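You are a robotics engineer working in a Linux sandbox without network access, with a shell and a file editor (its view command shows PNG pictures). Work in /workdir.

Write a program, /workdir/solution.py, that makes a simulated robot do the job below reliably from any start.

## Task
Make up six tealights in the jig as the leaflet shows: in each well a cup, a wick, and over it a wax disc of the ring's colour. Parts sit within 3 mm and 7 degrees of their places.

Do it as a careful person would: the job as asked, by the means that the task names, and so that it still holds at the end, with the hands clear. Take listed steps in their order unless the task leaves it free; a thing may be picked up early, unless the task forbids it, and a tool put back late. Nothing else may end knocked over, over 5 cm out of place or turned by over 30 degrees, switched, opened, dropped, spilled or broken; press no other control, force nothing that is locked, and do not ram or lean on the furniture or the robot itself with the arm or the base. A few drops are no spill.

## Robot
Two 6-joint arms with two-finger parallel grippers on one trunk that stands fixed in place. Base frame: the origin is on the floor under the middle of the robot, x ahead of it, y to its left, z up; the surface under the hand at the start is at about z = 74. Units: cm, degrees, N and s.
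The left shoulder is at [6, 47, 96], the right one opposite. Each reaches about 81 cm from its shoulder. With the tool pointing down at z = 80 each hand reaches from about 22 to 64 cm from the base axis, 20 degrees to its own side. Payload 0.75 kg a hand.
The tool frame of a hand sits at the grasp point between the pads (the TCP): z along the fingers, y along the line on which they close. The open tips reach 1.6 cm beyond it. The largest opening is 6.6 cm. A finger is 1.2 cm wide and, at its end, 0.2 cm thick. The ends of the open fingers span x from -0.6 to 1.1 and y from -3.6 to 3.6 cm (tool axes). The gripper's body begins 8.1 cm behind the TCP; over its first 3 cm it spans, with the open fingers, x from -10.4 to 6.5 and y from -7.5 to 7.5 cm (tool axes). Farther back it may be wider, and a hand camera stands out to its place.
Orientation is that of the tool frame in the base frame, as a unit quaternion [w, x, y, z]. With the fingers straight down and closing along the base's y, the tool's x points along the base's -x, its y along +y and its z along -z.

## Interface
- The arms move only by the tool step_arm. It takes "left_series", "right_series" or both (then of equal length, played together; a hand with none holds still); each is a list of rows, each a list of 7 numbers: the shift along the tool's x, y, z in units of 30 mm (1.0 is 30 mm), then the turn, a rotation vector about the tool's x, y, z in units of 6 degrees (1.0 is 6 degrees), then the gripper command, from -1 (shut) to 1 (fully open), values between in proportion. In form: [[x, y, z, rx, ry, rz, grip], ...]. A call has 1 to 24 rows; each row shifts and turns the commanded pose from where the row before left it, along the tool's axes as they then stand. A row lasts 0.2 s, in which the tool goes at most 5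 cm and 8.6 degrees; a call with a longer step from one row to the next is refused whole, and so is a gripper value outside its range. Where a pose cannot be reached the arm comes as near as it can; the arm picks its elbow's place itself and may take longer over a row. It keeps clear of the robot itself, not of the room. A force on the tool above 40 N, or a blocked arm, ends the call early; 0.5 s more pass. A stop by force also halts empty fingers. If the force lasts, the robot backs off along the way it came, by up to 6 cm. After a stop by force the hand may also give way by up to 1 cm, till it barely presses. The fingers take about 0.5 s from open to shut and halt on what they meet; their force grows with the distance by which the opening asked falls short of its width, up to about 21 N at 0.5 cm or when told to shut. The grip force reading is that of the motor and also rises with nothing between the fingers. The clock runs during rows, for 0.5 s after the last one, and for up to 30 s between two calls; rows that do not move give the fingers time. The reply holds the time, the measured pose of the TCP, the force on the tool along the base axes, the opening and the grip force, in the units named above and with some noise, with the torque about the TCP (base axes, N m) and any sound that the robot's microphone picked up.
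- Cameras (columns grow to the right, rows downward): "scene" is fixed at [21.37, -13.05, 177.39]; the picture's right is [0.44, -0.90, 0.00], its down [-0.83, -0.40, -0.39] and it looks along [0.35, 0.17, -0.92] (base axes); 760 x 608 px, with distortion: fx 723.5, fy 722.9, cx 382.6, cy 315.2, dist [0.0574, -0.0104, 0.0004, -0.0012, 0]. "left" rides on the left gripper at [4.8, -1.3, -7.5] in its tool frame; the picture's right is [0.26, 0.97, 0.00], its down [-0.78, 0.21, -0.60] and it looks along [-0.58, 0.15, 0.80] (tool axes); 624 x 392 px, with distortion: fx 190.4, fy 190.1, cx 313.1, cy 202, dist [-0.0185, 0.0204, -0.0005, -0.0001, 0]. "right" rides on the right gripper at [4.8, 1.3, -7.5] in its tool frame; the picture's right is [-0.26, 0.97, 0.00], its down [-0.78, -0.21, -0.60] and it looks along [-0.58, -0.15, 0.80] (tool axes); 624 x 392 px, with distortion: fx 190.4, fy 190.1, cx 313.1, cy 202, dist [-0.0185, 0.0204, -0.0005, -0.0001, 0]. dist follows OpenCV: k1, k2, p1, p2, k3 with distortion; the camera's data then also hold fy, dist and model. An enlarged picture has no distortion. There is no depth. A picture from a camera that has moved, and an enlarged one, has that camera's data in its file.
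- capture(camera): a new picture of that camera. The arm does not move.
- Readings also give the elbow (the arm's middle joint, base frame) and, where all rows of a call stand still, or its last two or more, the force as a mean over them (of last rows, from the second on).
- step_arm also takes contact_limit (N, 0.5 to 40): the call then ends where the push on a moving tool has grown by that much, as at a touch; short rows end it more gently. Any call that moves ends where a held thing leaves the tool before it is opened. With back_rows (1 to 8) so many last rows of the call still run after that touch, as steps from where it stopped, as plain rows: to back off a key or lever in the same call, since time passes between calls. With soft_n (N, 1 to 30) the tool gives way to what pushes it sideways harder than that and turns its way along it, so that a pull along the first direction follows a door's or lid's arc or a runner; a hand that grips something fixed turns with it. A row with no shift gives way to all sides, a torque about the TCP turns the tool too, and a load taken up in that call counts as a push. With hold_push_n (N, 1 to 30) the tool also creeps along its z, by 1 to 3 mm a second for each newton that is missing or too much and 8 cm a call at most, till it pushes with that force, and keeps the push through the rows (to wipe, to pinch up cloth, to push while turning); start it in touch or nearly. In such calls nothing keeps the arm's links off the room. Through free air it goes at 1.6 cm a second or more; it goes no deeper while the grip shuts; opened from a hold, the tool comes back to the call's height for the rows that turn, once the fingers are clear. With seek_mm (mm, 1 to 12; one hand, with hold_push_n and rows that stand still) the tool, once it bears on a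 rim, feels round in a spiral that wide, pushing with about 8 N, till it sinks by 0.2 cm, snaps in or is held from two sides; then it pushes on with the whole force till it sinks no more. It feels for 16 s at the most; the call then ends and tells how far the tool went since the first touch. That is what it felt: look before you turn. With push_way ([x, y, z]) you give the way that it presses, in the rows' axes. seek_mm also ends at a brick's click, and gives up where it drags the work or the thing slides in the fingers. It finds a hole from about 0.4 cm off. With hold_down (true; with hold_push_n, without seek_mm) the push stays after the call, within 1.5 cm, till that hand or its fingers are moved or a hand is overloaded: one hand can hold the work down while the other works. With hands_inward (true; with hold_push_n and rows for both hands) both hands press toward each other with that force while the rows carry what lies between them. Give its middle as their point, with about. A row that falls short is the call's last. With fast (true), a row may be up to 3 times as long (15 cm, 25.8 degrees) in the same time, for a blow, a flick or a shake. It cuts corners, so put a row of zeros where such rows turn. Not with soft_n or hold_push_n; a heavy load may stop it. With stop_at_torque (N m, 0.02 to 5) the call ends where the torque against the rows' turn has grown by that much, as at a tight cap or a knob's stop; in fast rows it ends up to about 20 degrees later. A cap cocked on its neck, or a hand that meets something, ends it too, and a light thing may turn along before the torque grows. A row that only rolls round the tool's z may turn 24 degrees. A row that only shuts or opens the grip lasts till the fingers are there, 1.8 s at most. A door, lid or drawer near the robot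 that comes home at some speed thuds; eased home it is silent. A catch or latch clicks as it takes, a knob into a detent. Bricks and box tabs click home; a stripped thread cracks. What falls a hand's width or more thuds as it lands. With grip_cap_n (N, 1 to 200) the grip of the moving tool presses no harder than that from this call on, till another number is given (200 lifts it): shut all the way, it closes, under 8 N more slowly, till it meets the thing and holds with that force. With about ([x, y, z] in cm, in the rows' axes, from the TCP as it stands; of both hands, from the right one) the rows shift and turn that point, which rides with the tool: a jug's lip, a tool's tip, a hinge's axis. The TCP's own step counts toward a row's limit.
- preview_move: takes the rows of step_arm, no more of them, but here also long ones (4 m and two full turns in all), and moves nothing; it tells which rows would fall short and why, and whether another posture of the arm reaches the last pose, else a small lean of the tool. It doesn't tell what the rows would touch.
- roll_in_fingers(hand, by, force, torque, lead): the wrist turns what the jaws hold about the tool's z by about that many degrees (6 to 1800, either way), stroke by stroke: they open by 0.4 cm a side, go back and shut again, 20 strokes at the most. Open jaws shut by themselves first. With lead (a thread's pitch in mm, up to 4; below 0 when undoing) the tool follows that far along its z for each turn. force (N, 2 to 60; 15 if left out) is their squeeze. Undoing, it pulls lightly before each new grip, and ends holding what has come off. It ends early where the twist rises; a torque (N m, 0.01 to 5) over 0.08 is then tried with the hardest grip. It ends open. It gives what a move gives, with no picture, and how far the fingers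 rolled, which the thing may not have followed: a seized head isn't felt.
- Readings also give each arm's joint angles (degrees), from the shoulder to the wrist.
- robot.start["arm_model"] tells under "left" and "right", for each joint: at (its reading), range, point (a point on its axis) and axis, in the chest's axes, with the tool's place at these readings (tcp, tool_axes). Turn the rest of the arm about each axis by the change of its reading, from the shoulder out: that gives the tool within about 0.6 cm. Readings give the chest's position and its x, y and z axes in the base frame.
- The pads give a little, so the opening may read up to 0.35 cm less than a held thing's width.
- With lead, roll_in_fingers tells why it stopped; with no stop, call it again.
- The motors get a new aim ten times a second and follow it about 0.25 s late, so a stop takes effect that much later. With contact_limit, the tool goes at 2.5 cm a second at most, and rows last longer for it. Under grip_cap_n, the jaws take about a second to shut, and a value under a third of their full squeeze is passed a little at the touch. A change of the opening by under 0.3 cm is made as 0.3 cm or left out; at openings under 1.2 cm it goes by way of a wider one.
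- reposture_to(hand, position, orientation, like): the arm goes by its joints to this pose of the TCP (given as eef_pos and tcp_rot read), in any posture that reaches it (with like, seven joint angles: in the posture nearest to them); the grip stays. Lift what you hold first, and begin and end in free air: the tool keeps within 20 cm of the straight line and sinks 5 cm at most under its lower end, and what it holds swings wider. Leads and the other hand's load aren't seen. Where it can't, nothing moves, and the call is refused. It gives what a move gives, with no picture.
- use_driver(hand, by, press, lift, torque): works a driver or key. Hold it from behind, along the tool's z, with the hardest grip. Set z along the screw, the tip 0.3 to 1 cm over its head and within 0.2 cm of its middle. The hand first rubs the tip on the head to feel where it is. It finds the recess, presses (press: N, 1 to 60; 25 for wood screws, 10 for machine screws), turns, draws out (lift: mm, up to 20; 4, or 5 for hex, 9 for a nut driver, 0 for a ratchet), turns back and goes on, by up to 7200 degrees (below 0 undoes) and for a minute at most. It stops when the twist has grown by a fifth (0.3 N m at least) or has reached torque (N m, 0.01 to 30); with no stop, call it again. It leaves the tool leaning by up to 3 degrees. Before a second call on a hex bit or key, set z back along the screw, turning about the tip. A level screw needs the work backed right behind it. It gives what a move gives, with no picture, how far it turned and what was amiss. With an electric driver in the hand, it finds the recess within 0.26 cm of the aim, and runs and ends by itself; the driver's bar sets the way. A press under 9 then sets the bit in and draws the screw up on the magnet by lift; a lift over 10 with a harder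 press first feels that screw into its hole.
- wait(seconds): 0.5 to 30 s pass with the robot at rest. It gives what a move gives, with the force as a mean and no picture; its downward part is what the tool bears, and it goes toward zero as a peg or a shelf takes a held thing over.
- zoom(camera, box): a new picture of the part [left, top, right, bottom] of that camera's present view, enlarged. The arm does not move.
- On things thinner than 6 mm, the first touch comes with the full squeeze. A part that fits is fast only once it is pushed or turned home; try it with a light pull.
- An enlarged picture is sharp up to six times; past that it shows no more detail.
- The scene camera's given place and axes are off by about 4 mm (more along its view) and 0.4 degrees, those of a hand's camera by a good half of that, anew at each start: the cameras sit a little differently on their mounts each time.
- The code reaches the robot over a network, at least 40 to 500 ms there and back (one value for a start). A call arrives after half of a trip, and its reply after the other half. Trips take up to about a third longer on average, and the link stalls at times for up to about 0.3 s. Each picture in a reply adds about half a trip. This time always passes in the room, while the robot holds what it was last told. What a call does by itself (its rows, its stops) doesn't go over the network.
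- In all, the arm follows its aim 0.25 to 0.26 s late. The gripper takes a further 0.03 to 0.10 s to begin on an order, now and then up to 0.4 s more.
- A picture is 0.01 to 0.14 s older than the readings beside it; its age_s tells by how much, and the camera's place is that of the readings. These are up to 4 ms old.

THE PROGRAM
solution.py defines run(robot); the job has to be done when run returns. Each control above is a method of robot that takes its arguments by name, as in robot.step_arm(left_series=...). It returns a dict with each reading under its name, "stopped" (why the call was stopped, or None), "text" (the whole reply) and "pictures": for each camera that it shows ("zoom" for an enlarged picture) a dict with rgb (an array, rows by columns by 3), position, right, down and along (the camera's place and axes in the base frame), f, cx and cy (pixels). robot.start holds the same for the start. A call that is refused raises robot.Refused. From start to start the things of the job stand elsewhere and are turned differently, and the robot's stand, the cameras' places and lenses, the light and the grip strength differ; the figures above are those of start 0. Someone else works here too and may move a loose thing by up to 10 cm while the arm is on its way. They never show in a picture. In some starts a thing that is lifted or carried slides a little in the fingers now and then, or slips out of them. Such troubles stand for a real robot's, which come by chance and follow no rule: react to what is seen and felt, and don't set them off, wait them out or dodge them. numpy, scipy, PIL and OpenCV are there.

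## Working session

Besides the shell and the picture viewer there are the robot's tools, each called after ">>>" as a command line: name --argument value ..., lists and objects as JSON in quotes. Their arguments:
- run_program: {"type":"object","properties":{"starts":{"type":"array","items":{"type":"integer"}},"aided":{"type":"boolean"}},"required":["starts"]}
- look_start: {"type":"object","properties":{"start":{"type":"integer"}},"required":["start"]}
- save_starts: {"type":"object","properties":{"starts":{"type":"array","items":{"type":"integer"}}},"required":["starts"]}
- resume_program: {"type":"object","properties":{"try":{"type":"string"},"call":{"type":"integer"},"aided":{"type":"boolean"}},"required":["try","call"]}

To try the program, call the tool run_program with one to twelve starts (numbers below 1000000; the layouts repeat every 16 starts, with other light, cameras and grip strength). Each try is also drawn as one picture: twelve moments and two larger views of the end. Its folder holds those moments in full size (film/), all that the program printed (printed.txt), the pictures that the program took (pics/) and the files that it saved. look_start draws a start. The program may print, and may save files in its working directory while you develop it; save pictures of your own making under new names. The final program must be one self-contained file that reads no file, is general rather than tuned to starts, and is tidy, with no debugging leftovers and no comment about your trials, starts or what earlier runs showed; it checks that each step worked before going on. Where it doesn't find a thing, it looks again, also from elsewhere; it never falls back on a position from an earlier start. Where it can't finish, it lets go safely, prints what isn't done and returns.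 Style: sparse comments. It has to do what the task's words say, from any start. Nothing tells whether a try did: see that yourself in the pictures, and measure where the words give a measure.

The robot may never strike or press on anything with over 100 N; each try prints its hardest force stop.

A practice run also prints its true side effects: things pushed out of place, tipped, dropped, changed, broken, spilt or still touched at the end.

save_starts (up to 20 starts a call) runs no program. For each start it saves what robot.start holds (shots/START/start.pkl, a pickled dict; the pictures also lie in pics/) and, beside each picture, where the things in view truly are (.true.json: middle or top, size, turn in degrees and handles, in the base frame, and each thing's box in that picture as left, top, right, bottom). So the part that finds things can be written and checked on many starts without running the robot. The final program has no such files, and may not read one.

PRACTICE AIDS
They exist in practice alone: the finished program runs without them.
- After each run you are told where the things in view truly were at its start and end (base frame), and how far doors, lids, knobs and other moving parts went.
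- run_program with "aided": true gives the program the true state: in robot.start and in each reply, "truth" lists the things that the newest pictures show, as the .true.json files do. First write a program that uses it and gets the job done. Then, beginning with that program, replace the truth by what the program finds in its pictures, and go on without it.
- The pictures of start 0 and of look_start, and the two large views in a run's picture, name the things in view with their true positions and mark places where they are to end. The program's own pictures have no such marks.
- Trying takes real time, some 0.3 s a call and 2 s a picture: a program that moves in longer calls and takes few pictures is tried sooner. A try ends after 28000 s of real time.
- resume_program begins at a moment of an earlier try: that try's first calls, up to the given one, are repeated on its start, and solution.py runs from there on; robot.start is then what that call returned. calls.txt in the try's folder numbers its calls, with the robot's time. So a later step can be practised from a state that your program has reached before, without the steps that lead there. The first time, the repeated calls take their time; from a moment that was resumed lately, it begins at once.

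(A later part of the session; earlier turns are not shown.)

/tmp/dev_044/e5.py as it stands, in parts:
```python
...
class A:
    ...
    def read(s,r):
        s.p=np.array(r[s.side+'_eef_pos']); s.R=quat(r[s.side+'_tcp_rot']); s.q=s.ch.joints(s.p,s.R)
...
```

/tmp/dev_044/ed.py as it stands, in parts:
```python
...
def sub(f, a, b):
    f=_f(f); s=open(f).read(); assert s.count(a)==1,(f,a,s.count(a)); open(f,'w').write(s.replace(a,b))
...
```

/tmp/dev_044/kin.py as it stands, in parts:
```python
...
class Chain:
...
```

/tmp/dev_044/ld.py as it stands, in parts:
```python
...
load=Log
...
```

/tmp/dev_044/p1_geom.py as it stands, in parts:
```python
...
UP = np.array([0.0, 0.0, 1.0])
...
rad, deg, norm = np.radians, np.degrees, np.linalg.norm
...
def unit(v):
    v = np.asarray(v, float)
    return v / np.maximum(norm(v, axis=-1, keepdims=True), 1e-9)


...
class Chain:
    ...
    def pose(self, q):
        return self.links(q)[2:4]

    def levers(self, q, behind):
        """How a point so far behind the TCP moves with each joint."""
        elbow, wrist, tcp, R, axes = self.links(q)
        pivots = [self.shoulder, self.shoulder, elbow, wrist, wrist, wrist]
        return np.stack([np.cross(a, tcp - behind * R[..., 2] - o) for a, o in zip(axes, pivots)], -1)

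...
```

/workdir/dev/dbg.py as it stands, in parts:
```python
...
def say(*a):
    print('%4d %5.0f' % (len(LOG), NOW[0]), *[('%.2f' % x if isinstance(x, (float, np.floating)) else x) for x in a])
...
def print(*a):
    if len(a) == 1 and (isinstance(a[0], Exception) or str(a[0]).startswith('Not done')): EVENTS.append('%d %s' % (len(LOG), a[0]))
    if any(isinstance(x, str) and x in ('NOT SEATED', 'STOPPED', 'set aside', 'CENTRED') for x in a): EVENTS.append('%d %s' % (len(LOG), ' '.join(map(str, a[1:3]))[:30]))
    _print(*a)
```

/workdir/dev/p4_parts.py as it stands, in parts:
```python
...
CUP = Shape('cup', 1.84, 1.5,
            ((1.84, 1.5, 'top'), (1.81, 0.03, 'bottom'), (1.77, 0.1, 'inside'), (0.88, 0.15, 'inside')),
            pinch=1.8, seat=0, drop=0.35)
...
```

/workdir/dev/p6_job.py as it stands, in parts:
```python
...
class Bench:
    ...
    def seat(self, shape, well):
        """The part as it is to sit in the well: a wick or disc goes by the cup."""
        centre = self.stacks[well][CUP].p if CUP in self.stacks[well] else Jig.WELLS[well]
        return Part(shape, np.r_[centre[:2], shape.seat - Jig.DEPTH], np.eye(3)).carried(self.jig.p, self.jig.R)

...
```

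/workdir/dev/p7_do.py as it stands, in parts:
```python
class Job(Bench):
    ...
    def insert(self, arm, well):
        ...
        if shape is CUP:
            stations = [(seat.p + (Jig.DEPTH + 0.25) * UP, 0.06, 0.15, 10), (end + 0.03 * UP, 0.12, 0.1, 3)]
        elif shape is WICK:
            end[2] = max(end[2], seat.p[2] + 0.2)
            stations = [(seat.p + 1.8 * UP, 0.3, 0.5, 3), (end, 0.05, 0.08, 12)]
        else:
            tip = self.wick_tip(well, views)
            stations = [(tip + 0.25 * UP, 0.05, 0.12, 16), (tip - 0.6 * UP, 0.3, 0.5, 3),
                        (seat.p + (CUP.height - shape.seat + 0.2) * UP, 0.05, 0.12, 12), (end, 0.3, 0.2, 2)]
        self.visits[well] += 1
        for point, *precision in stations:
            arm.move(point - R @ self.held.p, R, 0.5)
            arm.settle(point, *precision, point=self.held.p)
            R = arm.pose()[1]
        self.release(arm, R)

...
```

```bash
cd /workdir && cat dev/dbg.py; echo ------; cat dev/e14.py; echo ------; cat dev/e21.py; echo ------; cat dev/e22.py; echo -----; cat dev/ed.py dev/lg.sh dev/ld.py; cat /tmp/v2.py; ls runs | tail -30
```

```text
# ---- development only
import pickle, time, json
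np.set_printoptions(precision=2, suppress=True, linewidth=200)
LOG = []; SENDS = []; QUIET = []
def pack(v):
    if isinstance(v, View): return ('view', cv2.imencode('.jpg', np.clip(v.image + .5, 0, 255).astype(np.uint8), [1, 97, cv2.IMWRITE_JPEG_SAMPLING_FACTOR, cv2.IMWRITE_JPEG_SAMPLING_FACTOR_444])[1], v.position, v.axes, v.f, v.centre, np.packbits(v.free))
    if isinstance(v, Part): return ('part', v.shape.name, v.p, v.R, v.score, v.colour, v.in_cup)
    if isinstance(v, list): return [pack(x) for x in v]
    return v
def keep(tag, **kw):
    LOG.append((tag, {k: pack(v) for k, v in kw.items()}))
def dump():
    keep('sends', s=tuple(SENDS))
    pickle.dump(LOG, open('log.pkl', 'wb'))
def say(*a):
    print('%4d %5.0f' % (len(LOG), NOW[0]), *[('%.2f' % x if isinstance(x, (float, np.floating)) else x) for x in a])
NOW = [0, None]; LAST = [None, None]
def wrapm(cls, name, after):
    f = getattr(cls, name)
    def g(self, *a, **k):
        r = f(self, *a, **k); after(self, r, *a, **k); return r
    setattr(cls, name, g)
def _read(s, r, *a): NOW[0] = r.get('t', NOW[0]); NOW[1] = r
wrapm(Arm, 'read', _read)
wrapm(Arm, 'look', lambda s, v, *a: keep('look', v=v, side=s.side, tool=s.pose(), width=s.width, t=NOW[0]))
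wrapm(Scene, 'look', lambda s, v, *a: keep('scene', v=v))
Part.__repr__ = lambda s: '<%s%s %s t%.0f@%.0f s%.2f>' % (s.colour[:1], s.shape.name, s.p, s.tilt, deg(np.arctan2(s.axis[1], s.axis[0])), s.score)
def truth(robot):
    return robot.capture(camera='scene').get('truth')
def trace():
    def ident(s, r, part, views, *a): say('  ident', r, 'hover %.2f' % s.table.hover(r)); keep('ident', part=r, prior=part, n=len(views))
    wrapm(Bench, 'identify', ident)
    fi = Job.inspect
    fl = locate
    def loc(held, views):
        LAST[1] = fl(held, views); return LAST[1]
    fr = refine
    def ref(*a, **k):
        LAST[0] = fr(*a, **k); return LAST[0]
    globals()['locate'], globals()['refine'] = loc, ref
    def insp(s, arm, *a):
        held = s.held; LAST[1] = None
        try: fi(s, arm, *a)
        finally:
            if LAST[1]: told(arm, held, LAST[1])
    def told(arm, held, r):
        say('  held', r.p, 'beta %.0f' % angle_between(r.axis, -UP), 'd', r.p - held.p, '%.1f deg' % angle_between(r.axis, held.axis), 's%.2f' % r.score, 'w', arm.width)
        keep('held', part=r.carried(*arm.pose()), prior=held.carried(*arm.pose()))
    Job.inspect = insp
    def cg(s, r, arm, part, *a):
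        w = r[2]; r = r[:2]; h = part.relative(*r); say('  grasp', arm.side, 'DIA' if part.shape is WICK and w > 1 else 'FACE' if part.shape is WICK and abs(h.axis[1]) > .7 else '', 'tilt %.0f beta %.0f' % (angle_between(r[1][:, 2], -UP), angle_between(h.axis, -UP)), h.p, 'q', deg(arm.solve(*r)).round(), 'room', s.table.room(r[0][None], r[1][None], (w, w + SPARE)))
    wrapm(Job, 'choose_grasp', cg)
    def st(s, r, p, *a, point=np.zeros(3), **k):
        if QUIET: return
        t, R = s.pose(); say('    settle', (10 * (t + R @ point - p)).round(1), a, NOW[1][s.side + '_ft_force'])
    wrapm(Arm, 'settle', st)
    fc = Bench.claim
    wrapm(Bench, 'in_seat', lambda s, r, *a: LAST.__setitem__(0, r))
    def sd(s, part, views):
        well = s.well_under(part); LAST[0] = None; seat = well is not None and s.seat(part.shape, well); r = fc(s, part, views); fit = LAST[0]
        if fit:
            say('SEATED' if r else 'NOT SEATED', well, fit, 'off', fit.middle - seat.middle); keep('claim', part=fit, ok=r)
        return r
    Bench.claim = sd
    def sv(s, r):
        say('survey', s.jig.p, deg(s.jig.yaw), [int(sum(p.shape is h and p.score > .5 for p in s.loose)) for h in SHAPES], [len(s.lacking(h)) for h in SHAPES])
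        keep('survey', loose=s.loose, jig=(s.jig.p, s.jig.R), colours=s.colours, white=s.white)
        if not any(t == 'table' for t, _ in LOG): keep('table', floor=s.table.floor.astype('f4'), fixed=s.table.fixed.astype('f4'), back=s.table.back)
    wrapm(Bench, 'survey', sv)
    fs = Arm.send
    def send(s, commands, **k):
        try: fs(s, commands, **k)
        except Stopped as e: say('STOPPED', e); raise
        finally: SENDS.append((len(LOG), s.side, len(commands), s.aim, s.command, s.q, s.lag(s.q), NOW[1][s.side + '_ft_force']))
    Arm.send = send
    wrapm(Job, 'unhook', lambda s, r, arm, *a: say('CENTRED', 'unhooked'))
    wrapm(Job, 'press_home', lambda s, r, arm, *a: say('CENTRED', 'pressed', SENDS[-2][-1]))
    def sa(s, r, arm): say('set aside')
    wrapm(Job, 'set_aside', sa)
    def stroked(s, r, arm, point, way, length, hooked):
        say('stroke', point, way[:2], length, hooked, 'from', s.jig.p, deg(s.jig.yaw))
    wrapm(Job, 'stroke', stroked)
    f = Bench.fit_jig
    def fj(s, view, p, R, extra=(), **k):
        r = f(s, view, p, R, extra, **k)
        if len(extra): say('  jig d', r[0] - p, '%.2f deg q%.2f' % (deg(rotvec(r[1] @ R.T)[2]), r[2]))
        return r
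    Bench.fit_jig = fj
    def cal(s, r):
        q, position, axes = (np.array(c) for c in zip(*s.sightings)); p, R = s.camera(q); spin = rotvec(R @ np.swapaxes(axes, 1, 2))
        shift = p - position + np.cross(spin, 12 * axes[..., 2])
        say('cal', s.side, len(q), deg(q[-1]).round(), 'rms mm %.2f deg %.2f' % (10 * shift.std(), deg(spin.std())))
    wrapm(Arm, 'calibrate', cal)

def summary(job):
    print(' ' * 1900)
    print('t %.0f' % NOW[0], 'placed', len(job.placed), 'events:', '; '.join(EVENTS).replace('NOT SEATED', 'NS').replace('set aside', 'SA')[:600])
EVENTS = []
_print = print
def print(*a):
    if len(a) == 1 and (isinstance(a[0], Exception) or str(a[0]).startswith('Not done')): EVENTS.append('%d %s' % (len(LOG), a[0]))
    if any(isinstance(x, str) and x in ('NOT SEATED', 'STOPPED', 'set aside', 'CENTRED') for x in a): EVENTS.append('%d %s' % (len(LOG), ' '.join(map(str, a[1:3]))[:30]))
    _print(*a)
------
def run(robot):
  try:
    job=Job(robot); trace()
    job.do()
    keep('end',v=job.scene.look(job.jig.bounds(1)))
    summary(job)
  finally: dump()
------
ARM_MODEL={'left': {'at': [29.66, 7.66, 0.0, 92.62, -0.08, 80.49, 29.58], 'range': [[-175.0, 175.0], [-104.0, 70.0], [0.0, 0.0], [2.0, 178.0], [-175.0, 175.0], [-105.0, 126.0], [-175.0, 175.0]], 'point': [[6.0, 47.0, -4.8], [6.0, 47.0, 0.0], [6.0, 47.0, 0.0], [14.6, 42.1, 28.94], [31.7, 32.36, 25.37], [40.26, 27.5, 23.59], [40.14, 27.58, 13.11]], 'axis': [[0.0, 0.0, -1.0], [0.4948, 0.869, 0.0], [0.0, 0.0, 0.0], [0.4948, 0.869, 0.0], [-0.8551, 0.4869, 0.1784], [0.495, 0.8689, 0.0013], [0.011, -0.0078, 0.9999]], 'slides': [False, False, False, False, False, False, False], 'tcp': [40.04, 27.65, 3.61], 'tool_axes': [[-0.9999, 0.0007, 0.0102], [0.0007, 1.0, 0.0078], [-0.0102, 0.0078, -0.9999]]},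 'right': {'at': [61.95, 27.1, 0.0, 51.93, 0.01, 101.74, 61.88], 'range': [[-175.0, 175.0], [-104.0, 70.0], [0.0, 0.0], [2.0, 178.0], [-175.0, 175.0], [-105.0, 126.0], [-175.0, 175.0]], 'point': [[6.0, -47.0, -4.81], [6.0, -47.0, 0.0], [6.0, -47.0, 0.0], [14.92, -30.26, 23.99], [24.15, -12.93, 27.8], [28.77, -4.27, 29.7], [28.7, -4.39, 19.23]], 'axis': [[0.0, 0.0, 1.0], [-0.8825, 0.4702, 0.0], [0.0, 0.0, 0.0], [-0.8825, 0.4702, 0.0], [0.4616, 0.8664, 0.1902], [-0.8826, 0.4702, 0.0002], [-0.0065, -0.0118, -0.9999]], 'slides': [False, False, False, False, False, False, False], 'tcp': [28.65, -4.5, 9.73], 'tool_axes': [[-1.0, -0.0005, 0.0057], [-0.0006, 0.9999, -0.0118], [-0.0057, -0.0118, -0.9999]]}}
class Again:
    def __init__(s,robot):
        s.r=robot; st=dict(robot.wait(seconds=0.5)); st['pictures']={c:robot.capture(camera=c)['pictures'][c] for c in ('scene','left','right')}
        st.setdefault('arm_model',ARM_MODEL); st.setdefault('chest position',[0,0,96]); s.start=st
    def __getattr__(s,n): return getattr(s.r,n)
def restock(job,counts):
    """counts: how many parts are in each well"""
    job.begin(); job.loose=[]
    for w,n in enumerate(counts):
        for shape in SHAPES[:n]: job.stacks[w][shape]=replace(job.seat(shape,w).relative(job.jig.p,job.jig.R),in_cup=shape is not CUP,score=0.6,colour=job.colours[w] if shape is DISC else '')
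def run(robot):
  try:
    job=Job(Again(robot)); trace(); QUIET.append(1)
    restock(job,[2]*6)
    arm=job.arms[1]; job.calibrate(arm,10)
    print(' '*1900)
    for xy in ([30.5,0.3],[36.3,-7.1]):
        w=int(norm(job.jig.wells[:,:2]-xy,axis=1).argmin())
        job.beware()
        part=replace(job.seat(DISC,w),colour=job.colours[w])
        try:
            r=job.examine(arm,part,*job.lookout(arm,part.middle,6)); print('well',w,job.jig.wells[w],r)
        except job.troubles as e: print('well',w,job.jig.wells[w],e)
    job.use(None)
    keep('end',v=job.scene.look(job.jig.bounds(1)))
  finally: dump()
------
ARM_MODEL={'left': {'at': [29.66, 7.66, 0.0, 92.62, -0.08, 80.49, 29.58], 'range': [[-175.0, 175.0], [-104.0, 70.0], [0.0, 0.0], [2.0, 178.0], [-175.0, 175.0], [-105.0, 126.0], [-175.0, 175.0]], 'point': [[6.0, 47.0, -4.8], [6.0, 47.0, 0.0], [6.0, 47.0, 0.0], [14.6, 42.1, 28.94], [31.7, 32.36, 25.37], [40.26, 27.5, 23.59], [40.14, 27.58, 13.11]], 'axis': [[0.0, 0.0, -1.0], [0.4948, 0.869, 0.0], [0.0, 0.0, 0.0], [0.4948, 0.869, 0.0], [-0.8551, 0.4869, 0.1784], [0.495, 0.8689, 0.0013], [0.011, -0.0078, 0.9999]], 'slides': [False, False, False, False, False, False, False], 'tcp': [40.04, 27.65, 3.61], 'tool_axes': [[-0.9999, 0.0007, 0.0102], [0.0007, 1.0, 0.0078], [-0.0102, 0.0078, -0.9999]]}, 'right': {'at': [61.95, 27.1, 0.0, 51.93, 0.01, 101.74, 61.88], 'range': [[-175.0, 175.0], [-104.0, 70.0], [0.0, 0.0], [2.0, 178.0], [-175.0, 175.0], [-105.0, 126.0], [-175.0, 175.0]], 'point': [[6.0, -47.0, -4.81], [6.0, -47.0, 0.0], [6.0, -47.0, 0.0], [14.92, -30.26, 23.99], [24.15, -12.93, 27.8], [28.77, -4.27, 29.7], [28.7, -4.39, 19.23]], 'axis': [[0.0, 0.0, 1.0], [-0.8825, 0.4702, 0.0], [0.0, 0.0, 0.0], [-0.8825, 0.4702, 0.0], [0.4616, 0.8664, 0.1902], [-0.8826, 0.4702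, 0.0002], [-0.0065, -0.0118, -0.9999]], 'slides': [False, False, False, False, False, False, False], 'tcp': [28.65, -4.5, 9.73], 'tool_axes': [[-1.0, -0.0005, 0.0057], [-0.0006, 0.9999, -0.0118], [-0.0057, -0.0118, -0.9999]]}}
class Again:
    def __init__(s,robot):
        s.r=robot; st=dict(robot.wait(seconds=0.5)); st['pictures']={c:robot.capture(camera=c)['pictures'][c] for c in ('scene','left','right')}
        st.setdefault('arm_model',ARM_MODEL); st.setdefault('chest position',[0,0,96]); s.start=st
    def __getattr__(s,n): return getattr(s.r,n)
def restock(job,counts):
    """counts: how many parts are in each well"""
    job.begin(); job.loose=[]
    for w,n in enumerate(counts):
        for shape in SHAPES[:n]: job.stacks[w][shape]=replace(job.seat(shape,w).relative(job.jig.p,job.jig.R),in_cup=shape is not CUP,score=0.6,colour=job.colours[w] if shape is DISC else '')
def run(robot):
  try:
    job=Job(Again(robot)); trace()
    restock(job,[2]*6); job.survey(); job.latest=job.jig.p
    rng=np.random.default_rng(int(NOW[0])); ins=Job.insert; mv,st=Arm.move,Arm.settle; OFF=[0*UP]
    def insert(s,arm,well):
        OFF[0]=0.27*heading(rng.uniform(0,7)) if s.visits[well]==0 else 0*UP
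        try: ins(s,arm,well)
        finally: OFF[0]=0*UP
    def low(p): return job.held is not None and np.ndim(p)==1 and p[2]<77.4
    Job.insert=insert
    Arm.move=lambda s,p,R,*a,**k: mv(s,p+OFF[0] if job.held is not None and np.ndim(p)==1 and low(p+R@job.held.p) else p,R,*a,**k)
    Arm.settle=lambda s,p,*a,**k: st(s,p+OFF[0] if low(p) else p,*a,**k)
    job.persist(job.advance, lambda: not job.lacking(DISC), 8)
    job.use(None)
    keep('end',v=job.scene.look(job.jig.bounds(1)))
    summary(job)
  finally: dump()
-----
import glob
def _f(f): return glob.glob('/workdir/dev/'+f+'*')[0] if not f.endswith('.py') else '/workdir/dev/'+f
def sub(f, a, b):
    f=_f(f); s=open(f).read(); assert s.count(a)==1,(f,a,s.count(a)); open(f,'w').write(s.replace(a,b))
def cut(f, a, b, new):
    f=_f(f); s=open(f).read(); i=s.index(a); j=s.index(b,i) if b else len(s); open(f,'w').write(s[:i]+new+s[j:])
#!/bin/sh
# lg.sh run from to
awk -v a=$2 -v b=$3 '{ if ($1 ~ /^[0-9]+$/) n=$1; if (n>=a && n<=b) print }' /workdir/runs/$1/printed.txt | grep -v "^  *$\|^t [0-9]" | sed 's/   */ /g' | cut -c1-150
import pickle,sys,glob,time,numpy as np,cv2
sys.path.insert(0,'/workdir/dev')
from plot import *
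import os
for f in sorted(glob.glob('/workdir/dev/p[0-9]_*.py')): exec(compile(open(f).read(),f,'exec'))
np.set_printoptions(precision=2,suppress=True,linewidth=220)
Part.__repr__ = lambda s: '<%s%s %s t%.0f@%.0f s%.2f>' % (s.colour[:1], s.shape.name, s.p, s.tilt, deg(np.arctan2(s.axis[1], s.axis[0])), s.score)
def unpack(v):
    if isinstance(v,list): return [unpack(x) for x in v]
    if isinstance(v,tuple) and len(v) and isinstance(v[0],str):
        if v[0]=='part': return Part({'cup':CUP,'wick':WICK,'disc':DISC}[v[1]],*v[2:])
        if v[0]=='view':
            im=v[1] if v[1].ndim==3 else cv2.imdecode(v[1],1); sh=im.shape[:2]
            return View(im.astype(np.float32),*v[2:6],np.unpackbits(v[6])[:sh[0]*sh[1]].reshape(sh) if len(v)>6 else np.pad(np.ones(np.subtract(sh,6),np.uint8),3))
    return v
class Log:
    def __init__(s,run): s.L=pickle.load(open(glob.glob(f'/workdir/runs/{run}*/log.pkl')[0],'rb'))
    def __len__(s): return len(s.L)
    def __getitem__(s,i):
        d={k:unpack(v) for k,v in s.L[i][1].items()}
        if 'tool' in d: d['v'].tool=d['tool']
        return d
    def tags(s,t): return [i for i,x in enumerate(s.L) if x[0]==t]
load=Log
def bgr(v,g=0.7): return np.ascontiguousarray((255*(np.clip(v.image,0,255)/255)**g).astype(np.uint8)[...,::-1])
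def dots(im,v,P,c=(0,0,255),r=1):
    for u in v.project(np.reshape(P,(-1,3))): cv2.circle(im,(int(round(u[0]*8)),int(round(u[1]*8))),r*8,c,-1,cv2.LINE_AA,3)
    return im
def label(im,t): cv2.putText(im,str(t),(3,14),0,.45,(0,255,255)); return im
def show(L,items,path,n=4,half=2.8,scale=62,raw=False):
    """items: (look index, part index or Part or None)"""
    ims=[]
    for i,j in items:
        v=L[i]['v']; part=L[j]['part'] if isinstance(j,int) else j
        if isinstance(part,Part): pv=v.patch(part.middle,half,scale)
        else: pv=v.patch(part,half,scale)
        im=bgr(pv); im[pv.free==0]=(im[pv.free==0]*0.75).astype(np.uint8)
        if isinstance(part,Part) and not raw: dots(im,pv,part.shape.outline(part.p,part.R,pv)[0])
        ims.append(label(im,'%d %s'%(i,'%.2f'%agreement(part,[v]) if isinstance(part,Part) else '')))
    grid(ims,n,path)
def rh_map(items,rs,hs):
    """edge strength along circles (r,h) about the part's axis; items: (view, p, R)"""
    out=np.zeros((len(hs),len(rs))); ang=np.linspace(0,2*np.pi,90,endpoint=False)
    for v,p,R in items:
        o=heading(ang)@R.T; t=heading(ang+np.pi/2)@R.T
        for a,h in enumerate(hs):
            P=p+h*R[:,2]+rs[:,None,None]*o
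            n=unit(np.cross(P-v.position,t))
            c=norm(v.colour(P+0.015*n)-v.colour(P-0.015*n),axis=-1); c=c/(c+20)
            out[a]+=(c*v.shows(P)).mean(1)
    return out/len(items)
def rh_show(M,rs,hs,k=4):
    im=cv2.resize((255*(M-M.min())/np.ptp(M)).astype(np.uint8),None,fx=k,fy=k,interpolation=cv2.INTER_CUBIC); im=cv2.cvtColor(im,8)[::-1].copy()
    from scipy.ndimage import maximum_filter
    pk=np.argwhere((M==maximum_filter(M,9))&(M>M.min()+0.45*np.ptp(M)))
    for a,b in pk: cv2.putText(im,'%.2f,%.2f'%(rs[b],hs[a]),(max(0,b*k-70),max(10,im.shape[0]-a*k-6)),0,.4,(0,255,255))
    print([(round(rs[b],3),round(hs[a],2),round(M[a,b],2)) for a,b in pk])
    return im
def tile(L,i,c=None,part=None,half=2.4,scale=58,g=0.85):
    while L.L[i][0] not in ('look','scene','end'): i+=1
    v=L[i]['v']
    if c is None: c=part.middle if part else L[i]['tool'][0]+L[i]['tool'][1]@[0.1,0,2.6]
    pv=v.patch(np.array(c,float),half,scale); im=bgr(pv,g); im[pv.free==0]=(im[pv.free==0]*0.75).astype(np.uint8)
    if part: dots(im,pv,part.outline(part.p,part.R,pv)[0])
    return label(im,'%d %s'%(i,'%.2f'%agreement(part,[v]) if part else ''))
def bench(L,k=0):
    b=Bench.__new__(Bench); s=L[L.tags('survey')[k]]; t=L[L.tags('table')[0]]
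    b.jig=Jig(); b.jig.p,b.jig.R=s['jig']; b.stacks=[{} for _ in range(6)]; b.doubted=[]; b.loose=[]; b.white=s['white']; b.colours=s['colours']
    T=Table.__new__(Table); T.jig=b.jig; T.scope=15; T.floor=t['floor'].astype(float).round(2); T.fixed=t['fixed'].astype(float).round(2); T.sure=cv2.erode(T.floor,np.ones((5,5))); b.table=T; T.back=t['back']
    T.points=np.dstack([T.CORNER+np.indices(T.CELLS).transpose(1,2,0)*T.PITCH,np.full(T.CELLS,T.MAT_TOP)]); T.off_mat=T.distances(T.floor==TABLE); T.near=T.far=T.fixed
    return b
def truth(start,name):
    import json
    return [t for t in json.load(open(f'/workdir/shots/{start%16}/pics/000_scene.true.json'))['things'] if name in t['name']]
exec(open('/workdir/dev/ld.py').read())
run=sys.argv[1]; idx=list(map(int,sys.argv[2:]))
L=load(run)
st=pickle.load(open('/workdir/shots/%d/start.pkl'%(int(run.split('start')[1])%16),'rb'))
S=L.L[L.tags('sends')[0]][1]['s']
ch={s:Chain(st['arm_model'][s],np.round(st['chest position'],1)) for s in ('left','right')}
for i in idx:
    print('--',i)
    for n,side,cnt,aim,cmd,q,lag,f in S:
        if n==i:
            c=ch[side]; p,R=c.pose(q); pa,Ra=c.pose(aim); tip=p+1.6*R[:,2]
            print(side,cnt,'tip',tip,'aim-tip',pa+1.6*Ra[:,2]-tip,'z',R[:,2],'F',f)
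042_start57
042_start58
042_start6
042_start69
042_start8
043_start44
043_start45
043_start57
043_start58
043_start69
043_start8
044_start48
044_start49
044_start50
044_start55
044_start56
044_start59
044_start61
044_start62
044_start63
044_start68
044_start73
044_start83
045_start68
046_start68
047_start63
048_start50
049_start50
050_start50
051_start50
```

```bash
cd /workdir && cat > /tmp/w1.py <<'EOF'
exec(open('/workdir/dev/ld.py').read())
rows=[]; nud=[]
for run in sorted(glob.glob('/workdir/runs/04[014]_start*')):
    run=os.path.basename(run)
    try: L=pickle.load(open(f'/workdir/runs/{run}/log.pkl','rb'))
    except Exception as e: continue
    st=pickle.load(open('/workdir/shots/%d/start.pkl'%(int(run.split('start')[1])%16),'rb'))
    S=[x for x in L if x[0]=='sends'][0][1]['s']
    ch={s:Chain(st['arm_model'][s],np.round(st['chest position'],1)) for s in ('left','right')}
    prev={}
    for n,side,cnt,aim,cmd,q,lag,f in S:
        c=ch[side]
        if side in prev:
            q0=prev[side]
            tip=lambda q: (lambda p,R:p+2*R[:,2])(*c.pose(q))
            t0,t1,ta=tip(q0),tip(q),tip(aim)
            rad_=unit((t0-c.shoulder)*[1,1,0]); tan=np.cross(UP,rad_); B=np.array([rad_,tan,UP])
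            if norm(ta-t0)<1.3 and t0[2]<83 and norm(ta-t0)>0.01:
                J=c.levers(q,-2)
                rows.append(np.r_[cnt,B@(ta-t0),B@(t1-ta),deg(aim-q0),deg(q-aim),(B@J)[0]*(q-aim),int(run[:3]),int(run.split('start')[1]),n])
        prev[side]=q
np.save('/tmp/w1.npy',np.array(rows))
EOF
python3 /tmp/w1.py; cat > /tmp/w2.py <<'EOF'
import numpy as np
np.set_printoptions(precision=2,suppress=True,linewidth=220)
D=np.load('/tmp/w1.npy'); cnt=D[:,0]; d=D[:,1:4]; e=D[:,4:7]
def rep(name,m):
    lat=np.hypot(e[m,0],e[m,1])*10
    print(name,m.sum(),'mean',e[m].mean(0)*10,'sd',e[m].std(0)*10,'lat pct50/90/99',np.percentile(lat,[50,90,99]),'>1.5: %.3f >2: %.3f >2.5 %.3f'%((lat>1.5).mean(),(lat>2).mean(),(lat>2.5).mean()))
L=np.linalg.norm(d,axis=1)
for a,b in ((0,.1),(.1,.2),(.2,.35),(.35,1.3)):
    m=(cnt==2)&(L>a)&(L<=b); rep('nudge %.2f-%.2f'%(a,b),m)
for a,b in ((.2,.5),(.5,.8),(.8,1.3)):
    m=(cnt>2)&(-d[:,2]>a)&(-d[:,2]<=b); rep('down %.2f-%.2f'%(a,b),m)
m=(cnt>2)&(-d[:,2]>.5)&(np.hypot(e[:,0],e[:,1])>.22)
for r in D[m][:40]: print(r[-3:].astype(int),'e',r[4:7]*10,'dq',r[7:12],'eq',r[13:18],'rad mm',r[19:24]*10)
EOF
python3 /tmp/w2.py
```

```text
nudge 0.00-0.10 964 mean [0.13 0.   0.16] sd [0.84 0.52 0.89] lat pct50/90/99 [0.69 1.54 2.87] >1.5: 0.109 >2: 0.047 >2.5 0.020
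nudge 0.10-0.20 2402 mean [0.14 0.   0.21] sd [1.04 0.53 1.23] lat pct50/90/99 [0.84 1.82 3.29] >1.5: 0.172 >2: 0.072 >2.5 0.032
nudge 0.20-0.35 1361 mean [0.14 0.01 0.11] sd [1.15 0.58 1.5 ] lat pct50/90/99 [0.94 2.03 3.18] >1.5: 0.242 >2: 0.104 >2.5 0.038
nudge 0.35-1.30 883 mean [ 0.04 -0.01  0.1 ] sd [1.19 0.68 1.63] lat pct50/90/99 [1.01 2.19 3.25] >1.5: 0.276 >2: 0.129 >2.5 0.049
down 0.20-0.50 74 mean [ 0.04 -0.07  0.06] sd [0.96 0.49 0.98] lat pct50/90/99 [0.85 1.75 2.15] >1.5: 0.162 >2: 0.027 >2.5 0.014
down 0.50-0.80 284 mean [ 0.03 -0.01  0.27] sd [0.97 0.58 1.33] lat pct50/90/99 [0.81 1.63 3.67] >1.5: 0.155 >2: 0.046 >2.5 0.025
down 0.80-1.30 833 mean [-0.22  0.01 -0.19] sd [1.09 0.74 1.48] lat pct50/90/99 [0.93 2.1  3.47] >1.5: 0.210 >2: 0.115 >2.5 0.068
[ 40  32 246] e [-2.55 -0.59 -2.97] dq [ 0.03 -0.89 -0.29 -0.26 -1.36] eq [-0.03  0.06 -0.62 -0.09 -0.19] rad mm [-0.    0.19 -3.42 -0.    0.68]
[ 40  32 246] e [-3.09 -0.22 -2.51] dq [ 0.02 -1.41  0.41 -0.02 -1.36] eq [-0.03 -0.02 -0.26  0.04  0.43] rad mm [-0.   -0.08 -1.48  0.   -1.53]
[ 40  33 132] e [-3.39  1.28 -2.68] dq [-0.06 -1.38  0.13  0.01 -1.33] eq [ 0.06 -0.07 -0.25  0.22  0.46] rad mm [-0.   -0.25 -1.4  -0.02 -1.73]
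[ 40  34 145] e [ 2.49 -0.29  0.45] dq [-0.05 -0.68  0.03  0.02 -0.65] eq [ 0.03 -0.25  0.54 -0.19 -0.09] rad mm [ 0.   -0.87  3.02 -0.01  0.35]
[ 40  34 178] e [-5.51  0.04 -4.  ] dq [-0.1  -1.43  0.96  0.17 -0.31] eq [ 0.05 -0.03 -0.85 -0.1   0.  ] rad mm [ 0.   -0.09 -5.43  0.01 -0.02]
[ 40  34 178] e [-3.74  0.65 -2.3 ] dq [-0.05 -1.38  0.51  0.1  -1.75] eq [ 0.07  0.01 -0.55  0.04  0.05] rad mm [-0.    0.04 -3.59 -0.   -0.2 ]
[ 40  34 230] e [-2.92 -1.47 -3.77] dq [ 0.17 -1.34  0.47 -0.05 -0.99] eq [-0.14 -0.16 -0.35 -0.03  0.08] rad mm [ 0.   -0.59 -2.05 -0.   -0.3 ]
[ 40  36 344] e [-3.83  0.54 -5.69] dq [-0.03 -1.49  0.43  0.11 -1.4 ] eq [-0.   -0.46 -0.03  0.11  0.55] rad mm [ 0.   -1.67 -0.15  0.02 -2.06]
[ 40  38 249] e [-2.83  0.9  -4.29] dq [ 0.02 -1.73  1.08 -0.18 -0.36] eq [ 0.01 -0.14 -0.41  0.22  0.11] rad mm [-0.   -0.44 -2.03  0.02 -0.39]
[ 40  39 154] e [ 3.43 -0.66  2.01] dq [-0.04 -1.15  0.11  0.19 -1.67] eq [-0.04  0.02  0.45 -0.02 -0.25] rad mm [-0.    0.08  2.41 -0.01  0.93]
[ 40  39 189] e [-2.12  1.77 -3.24] dq [-0.11 -1.22 -0.17 -0.14 -1.71] eq [ 0.15 -0.45  0.41  0.01  0.77] rad mm [ 0.   -1.52  2.22  0.   -2.85]
[ 40  39 202] e [-2.69  1.1  -4.18] dq [ 0.17 -0.91 -0.21 -0.09 -1.13] eq [ 0.02 -0.01 -0.71  0.29 -0.27] rad mm [-0.   -0.02 -3.7   0.06  0.95]
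[ 40  39 238] e [-2.27 -0.48 -1.84] dq [ 0.09 -1.41 -0.13  0.01 -1.54] eq [-0.04 -0.02 -0.38 -0.06 -0.1 ] rad mm [ 0.   -0.07 -2.59 -0.01  0.4 ]
[40 40 99] e [2.43 1.52 1.78] dq [-0.27 -1.44  0.07 -0.58 -1.84] eq [ 0.17  0.11  0.12 -0.18 -0.29] rad mm [0.   0.38 0.83 0.15 1.07]
[ 40  40 219] e [-1.23 -1.99 -0.65] dq [ 0.11 -0.71 -0.62 -0.39 -1.51] eq [-0.11 -0.1   0.14 -0.19  0.46] rad mm [-0.   -0.3   0.72  0.02 -1.68]
[ 40  41 137] e [2.72 0.63 1.63] dq [ 0.19 -1.4   0.35  0.17 -1.33] eq [ 0.06 -0.05  0.37  0.07 -0.21] rad mm [-0.   -0.18  2.09  0.03  0.77]
[ 40  43 128] e [2.65 1.32 4.07] dq [-0.01 -1.04  0.45 -0.47 -0.26] eq [ 0.1   0.09  0.47 -0.1   0.13] rad mm [-0.    0.3   2.46  0.17 -0.3 ]
[ 40  43 213] e [-1.31 -1.92 -1.88] dq [ 0.12 -1.44  0.56 -0.22 -0.64] eq [-0.11 -0.02 -0.28 -0.24 -0.08] rad mm [-0.   -0.08 -1.55  0.03  0.28]
[ 40  43 213] e [-1.73 -1.64 -2.09] dq [ 0.1  -1.31  0.07  0.19 -1.46] eq [-0.13  0.08 -0.54 -0.09 -0.29] rad mm [ 0.    0.27 -3.06  0.01  1.03]
[ 40  44 138] e [-2.59  0.03 -1.64] dq [-0.04 -1.4   0.43 -0.01 -0.78] eq [-0.02  0.   -0.4   0.06  0.01] rad mm [-0.    0.01 -2.56 -0.01 -0.03]
[ 40  44 189] e [-1.68 -1.46 -3.41] dq [ 0.12 -1.09  0.08 -0.13 -0.94] eq [-0.08 -0.04 -0.63 -0.25 -0.55] rad mm [-0.   -0.11 -3.66  0.04  2.03]
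[ 40  44 189] e [-2.42 -2.13 -2.03] dq [ 0.07 -1.3   0.31  0.21 -1.09] eq [-0.09 -0.09 -0.13 -0.37  0.38] rad mm [-0.   -0.3  -0.77  0.06 -1.41]
[ 40  51 229] e [-2.17  0.39 -2.41] dq [ 0.02 -1.15  0.01 -0.02 -1.53] eq [-0.03 -0.21  0.15  0.24  0.64] rad mm [ 0.   -0.71  0.79  0.   -2.25]
[ 40  51 343] e [-2.95  0.6  -1.46] dq [ 0.01 -1.46  0.11  0.04 -1.43] eq [ 0.    0.09 -0.37  0.18  0.26] rad mm [-0.    0.31 -2.32  0.03 -0.97]
[ 40  53 160] e [2.69 2.05 4.46] dq [ 0.04 -1.05  0.27 -0.68 -0.31] eq [0.15 0.14 0.52 0.1  0.14] rad mm [-0.01  0.46  2.7  -0.16 -0.32]
[ 40  53 217] e [-1.95  2.77 -0.94] dq [-0.13 -1.22  0.3  -0.17 -0.78] eq [ 0.21  0.06 -0.34  0.32 -0.03] rad mm [-0.    0.2  -2.28  0.02  0.11]
[ 40  53 354] e [-0.99  2.43 -1.35] dq [ 0.03 -1.05 -0.48  0.01 -1.53] eq [ 0.24  0.   -0.29  0.01 -0.23] rad mm [-0.01  0.   -1.82 -0.    0.84]
[ 41  45 132] e [ 3.62 -0.56  6.12] dq [-0.01 -0.82  0.07  0.04 -0.76] eq [-0.04  0.43  0.13 -0.02 -0.39] rad mm [-0.    1.46  0.79 -0.    1.34]
[ 41  45 203] e [-2.57  1.29 -3.31] dq [-0.13 -1.11 -0.05  0.14 -0.96] eq [ 0.11 -0.02 -0.38 -0.01  0.23] rad mm [-0.   -0.07 -1.75 -0.   -0.77]
[ 41  45 229] e [-2.91 -1.16 -2.7 ] dq [-0.03 -0.66 -0.34 -0.01 -1.  ] eq [-0.08  0.   -0.57 -0.1  -0.06] rad mm [-0.    0.01 -3.16  0.01  0.22]
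[ 41  46 200] e [-1.23 -2.32 -2.11] dq [ 0.36 -0.92 -0.23 -0.51 -1.02] eq [-0.24 -0.03 -0.31  0.14 -0.14] rad mm [ 0.   -0.1  -1.63 -0.    0.49]
[ 41  46 200] e [-0.89 -2.32 -1.14] dq [ 0.24 -1.27  0.08 -0.12 -1.39] eq [-0.24 -0.04 -0.09  0.11  0.07] rad mm [ 0.   -0.15 -0.48 -0.   -0.26]
[ 41  47 164] e [ 1.41 -2.83 -2.28] dq [ 0.03 -0.67 -1.09  0.06 -1.46] eq [-0.26 -0.49  0.42 -0.19 -0.04] rad mm [-0.01 -1.52  2.76  0.03  0.14]
[ 41  47 164] e [ 0.57 -2.44 -1.  ] dq [ 0.26 -0.99 -0.73  0.19 -1.76] eq [-0.26 -0.16  0.09 -0.1  -0.13] rad mm [ 0.   -0.54  0.58  0.02  0.51]
[ 41  47 330] e [3.9  1.74 4.29] dq [ 0.03 -0.91  0.5   0.21 -1.36] eq [ 0.12  0.19  0.12  0.   -0.77] rad mm [-0.01  0.67  0.58 -0.    2.63]
[ 41  52 160] e [-2.74  0.95 -4.73] dq [ 0.05 -1.34  0.04 -0.09 -1.25] eq [ 0.13 -0.35 -0.17 -0.12  0.13] rad mm [-0.   -1.25 -1.05  0.01 -0.47]
[ 41  52 212] e [-3.2   0.35 -3.51] dq [-0.07 -1.38  0.23  0.11 -1.24] eq [ 0.05 -0.04 -0.49 -0.06  0.14] rad mm [-0.   -0.13 -2.58  0.   -0.5 ]
[ 41  54 117] e [-3.83  1.5  -3.88] dq [-0.15 -1.42  0.25  0.05 -1.45] eq [ 0.16 -0.07 -0.51 -0.05  0.18] rad mm [-0.   -0.24 -2.94  0.   -0.67]
[ 41  54 263] e [2.24 0.8  2.05] dq [ 0.14 -1.2   0.56 -0.02 -0.64] eq [ 0.07 -0.01  0.38  0.02 -0.05] rad mm [-0.   -0.02  2.08  0.    0.17]
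[ 41  54 340] e [-2.25  1.54 -0.73] dq [ 0.01 -0.75 -0.26  0.01 -1.01] eq [ 0.09 -0.15  0.19  0.15  0.73] rad mm [-0.   -0.43  0.95  0.02 -2.79]
```

```bash
cd /workdir && cp -r dev /tmp/dev_051 && cat > /tmp/x.py <<'EOF'
exec(open('/workdir/dev/ed.py').read())
sub('p7_do',"""(seat.p + (CUP.height - shape.seat + 0.2) * UP, 0.05, 0.12, 12), (end, 0.3, 0.2, 2)]""","""(seat.p + (CUP.height - shape.seat + 0.15) * UP, 0.05, 0.1, 16)]""")
s=open('/workdir/dev/e22.py').read()
s=s.replace("OFF[0]=0.27*heading","OFF[0]=0.17*heading").replace("p[2]<77.4","p[2]<77.6")
s=s.replace("        try: ins(s,arm,well)","        say('OFFSET',OFF[0])\n        try: ins(s,arm,well)")
open('/workdir/dev/e24.py','w').write(s)
EOF
python3 /tmp/x.py; ./build.sh e24; grep -n "class Shape" -A32 dev/p4_parts.py; grep -n "^CUP\|^WICK\|^DISC" -A2 dev/p4_parts.py
```

```text
6:class Shape:
7-    """A turned part. Its pose is the middle of its underside and the direction of its axis."""
8-    name: str
9-    radius: float
10-    height: float
11-    circles: tuple
12-    pinch: float  # how far from its axis the fingers meet
13-    seat: float  # its height over the floor of a well
14-    drop: float  # the most that it may fall into its seat
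15-
16-    def outline(self, p, R, view, in_cup=False):
17-        """Points and tangents of the edges that the view can show; a shiny cup swallows the foot of a wick."""
18-        axis, eye = R[:, 2], view.position - p
19-        sunk = in_cup and axis[2] > 0.96
20-        front = unit(eye - (eye @ axis) * axis)
21-        side, above, away = np.cross(axis, front), eye @ axis, eye @ front
22-        points, tangents = [], []
23-        for radius, height, kind in self.circles:
24-            angle = np.linspace(0, 2 * np.pi, int(16 + 22 * radius), endpoint=False)[:, None]
25-            out = np.cos(angle) * front + np.sin(angle) * side
26-            point, facing = radius * out + height * axis, np.cos(angle[:, 0]) * away > radius
27-            mouth = point + (eye - point) * (self.height - height) / max(above - height, 1e-3)
28-            seen = {'top': facing | (above > height), 'bottom': facing | (above < height),
29-                    'on top': above > height + 0.2 * away, 'beneath': above < height - 0.2 * away,
30-                    'inside': norm(mouth - self.height * axis, axis=1) < self.radius - 0.1,
31-                    'plate': facing | (abs(above) > 0.25 * away)}[kind]
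32-            seen = seen & np.full(len(point), not sunk)
33-            points.append(point[seen])
34-            tangents.append(np.cross(axis, out)[seen])
35-        radius, low = (STEM, 0.45) if self is WICK else (self.radius, 0.1)
36-        if away > 1.5 * radius:
37-            count = int(8 * (self.height - low) * away / norm(eye)) + 1
38-            heights = np.linspace(low, self.height - 0.1, count + 2)[1:-1, None]
56:CUP = Shape('cup', 1.84, 1.5,
57-            ((1.84, 1.5, 'top'), (1.81, 0.03, 'bottom'), (1.77, 0.1, 'inside'), (0.88, 0.15, 'inside')),
58-            pinch=1.8, seat=0, drop=0.35)
59:WICK = Shape('wick', 0.735, 3.4, ((0.735, 0.05, 'plate'),), pinch=0, seat=0.1, drop=0.25)
60:DISC = Shape('disc', 1.7, 1.2, ((1.7, 1.2, 'top'), (1.7, 0, 'bottom'), (0.22, 1.2, 'on top'),
61-                                (1.06, 0, 'beneath'), (0.22, 0.44, 'beneath')),
62-             pinch=0, seat=0.2, drop=1.1)
```

>>> resume_program --try "044_start63" --call 543

```text
start 63: the program ran to its end; ended at 2053 s after 572 calls; force stops 0; side effects: none; picture: runs/052_start63/film.png
truly, at the start (base frame, cm): tealight jig middle [48.3, 9.3, 75.1], turned 10.0 degrees; tealight cup middle [48.8, 39.9, 75.6], turned 113.0 degrees; wick middle [52.5, 47.3, 74.4], turned 3.0 degrees; cream wax disc middle [68.5, -21.0, 75.4], turned 99.0 degrees; tealight cup middle [67.3, 34.8, 75.6], turned -168.0 degrees; wick middle [59.0, 39.6, 76.6], turned 51.0 degrees; red wax disc middle [46.0, -6.8, 75.4], turned 39.0 degrees; tealight cup middle [67.4, 22.0, 75.3], turned -89.0 degrees; wick middle [49.8, 26.1, 76.6], turned -125.0 degrees; green wax disc middle [58.4, -8.0, 75.5], turned 11.0 degrees; tealight cup middle [54.5, 41.0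, 75.6], turned 90.0 degrees; wick middle [66.5, -15.0, 76.6], turned 55.0 degrees; red wax disc middle [47.9, -25.2, 75.5], turned -91.0 degrees; tealight cup middle [67.3, 28.3, 75.6], turned -62.0 degrees; wick middle [52.1, -20.9, 76.6], turned 72.0 degrees; green wax disc middle [67.1, -9.5, 75.5], turned 109.0 degrees
truly, at the end (base frame, cm): tealight jig middle [34.1, 1.4, 75.1], turned 18.0 degrees; tealight cup middle [26.7, 2.5, 76.3], turned 40.0 degrees; wick middle [26.8, 2.5, 77.4], turned 140.0 degrees; cream wax disc middle [39.4, 6.6, 76.3], turned -125.0 degrees; tealight cup middle [28.8, -3.8, 76.3], turned 117.0 degrees; wick middle [39.4, 6.5, 77.4], turned 13.0 degrees; red wax disc middle [35.1, -1.8, 76.3], turned 42.0 degrees; tealight cup middle [41.4, 0.3, 76.3], turned -97.0 degrees; wick middle [33.1, 4.5, 77.4], turned -158.0 degrees; green wax disc middle [33.0, 4.5, 76.3], turned 39.0 degrees; tealight cup middle [39.4, 6.5, 76.3], turned 45.0 degrees; wick middle [41.4, 0.4, 77.4], turned 85.0 degrees; red wax disc middle [26.7, 2.5, 76.3], turned -113.0 degrees; tealight cup middle [35.1, -1.8, 76.3], turned -85.0 degrees; wick middle [28.8, -3.8, 77.4], turned 102.0 degrees; green wax disc middle [41.4, 0.4, 76.3], turned 179.0 degrees
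4] (0.05, 0.1, 16) [-1.6, -0.1, 2.5]
 222  2032 SEATED 4 <disc [41.44  0.19 75.85] t0@-128 s0.63> off [ 0.15 -0.04  0.06]
 225  2047 SEATED 1 <disc [26.7   2.53 75.65] t0@-51 s0.81> off [-0.    0.06 -0.14]
                                                                                                                                                                                                                                                                                                                                                                                                                                                                                                                                                                                                                                                                                                                                                                                                                                                                                                                                                                                                                                                                                                                                                                                                                                                                                                                                                                                                                                                                                                                                                                                                                                                                                                                                                                                                                                                                                                                                                                            
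t 2053 placed 18 events: 83 NS 1; 84 CENTRED pressed; 86 NS 1; 87 CENTRED unhooked; 89 NS 1; 90 CENTRED pressed; 92 NS 1; 93 CENTRED unhooked; 95 NS 1; 96 CENTRED pressed; 98 NS 1; 102 NS 1; 103 CENTRED pressed; 105 NS 1; 106 CENTRED unhooked; 108 NS 1; 109 CENTRED pressed; 111 NS 1; 112 CENTRED unhooked; 114 NS 1; 115 CENTRED pressed; 117 NS 1; 119 no room to grip the disc; 131 SA; 191 SA
```

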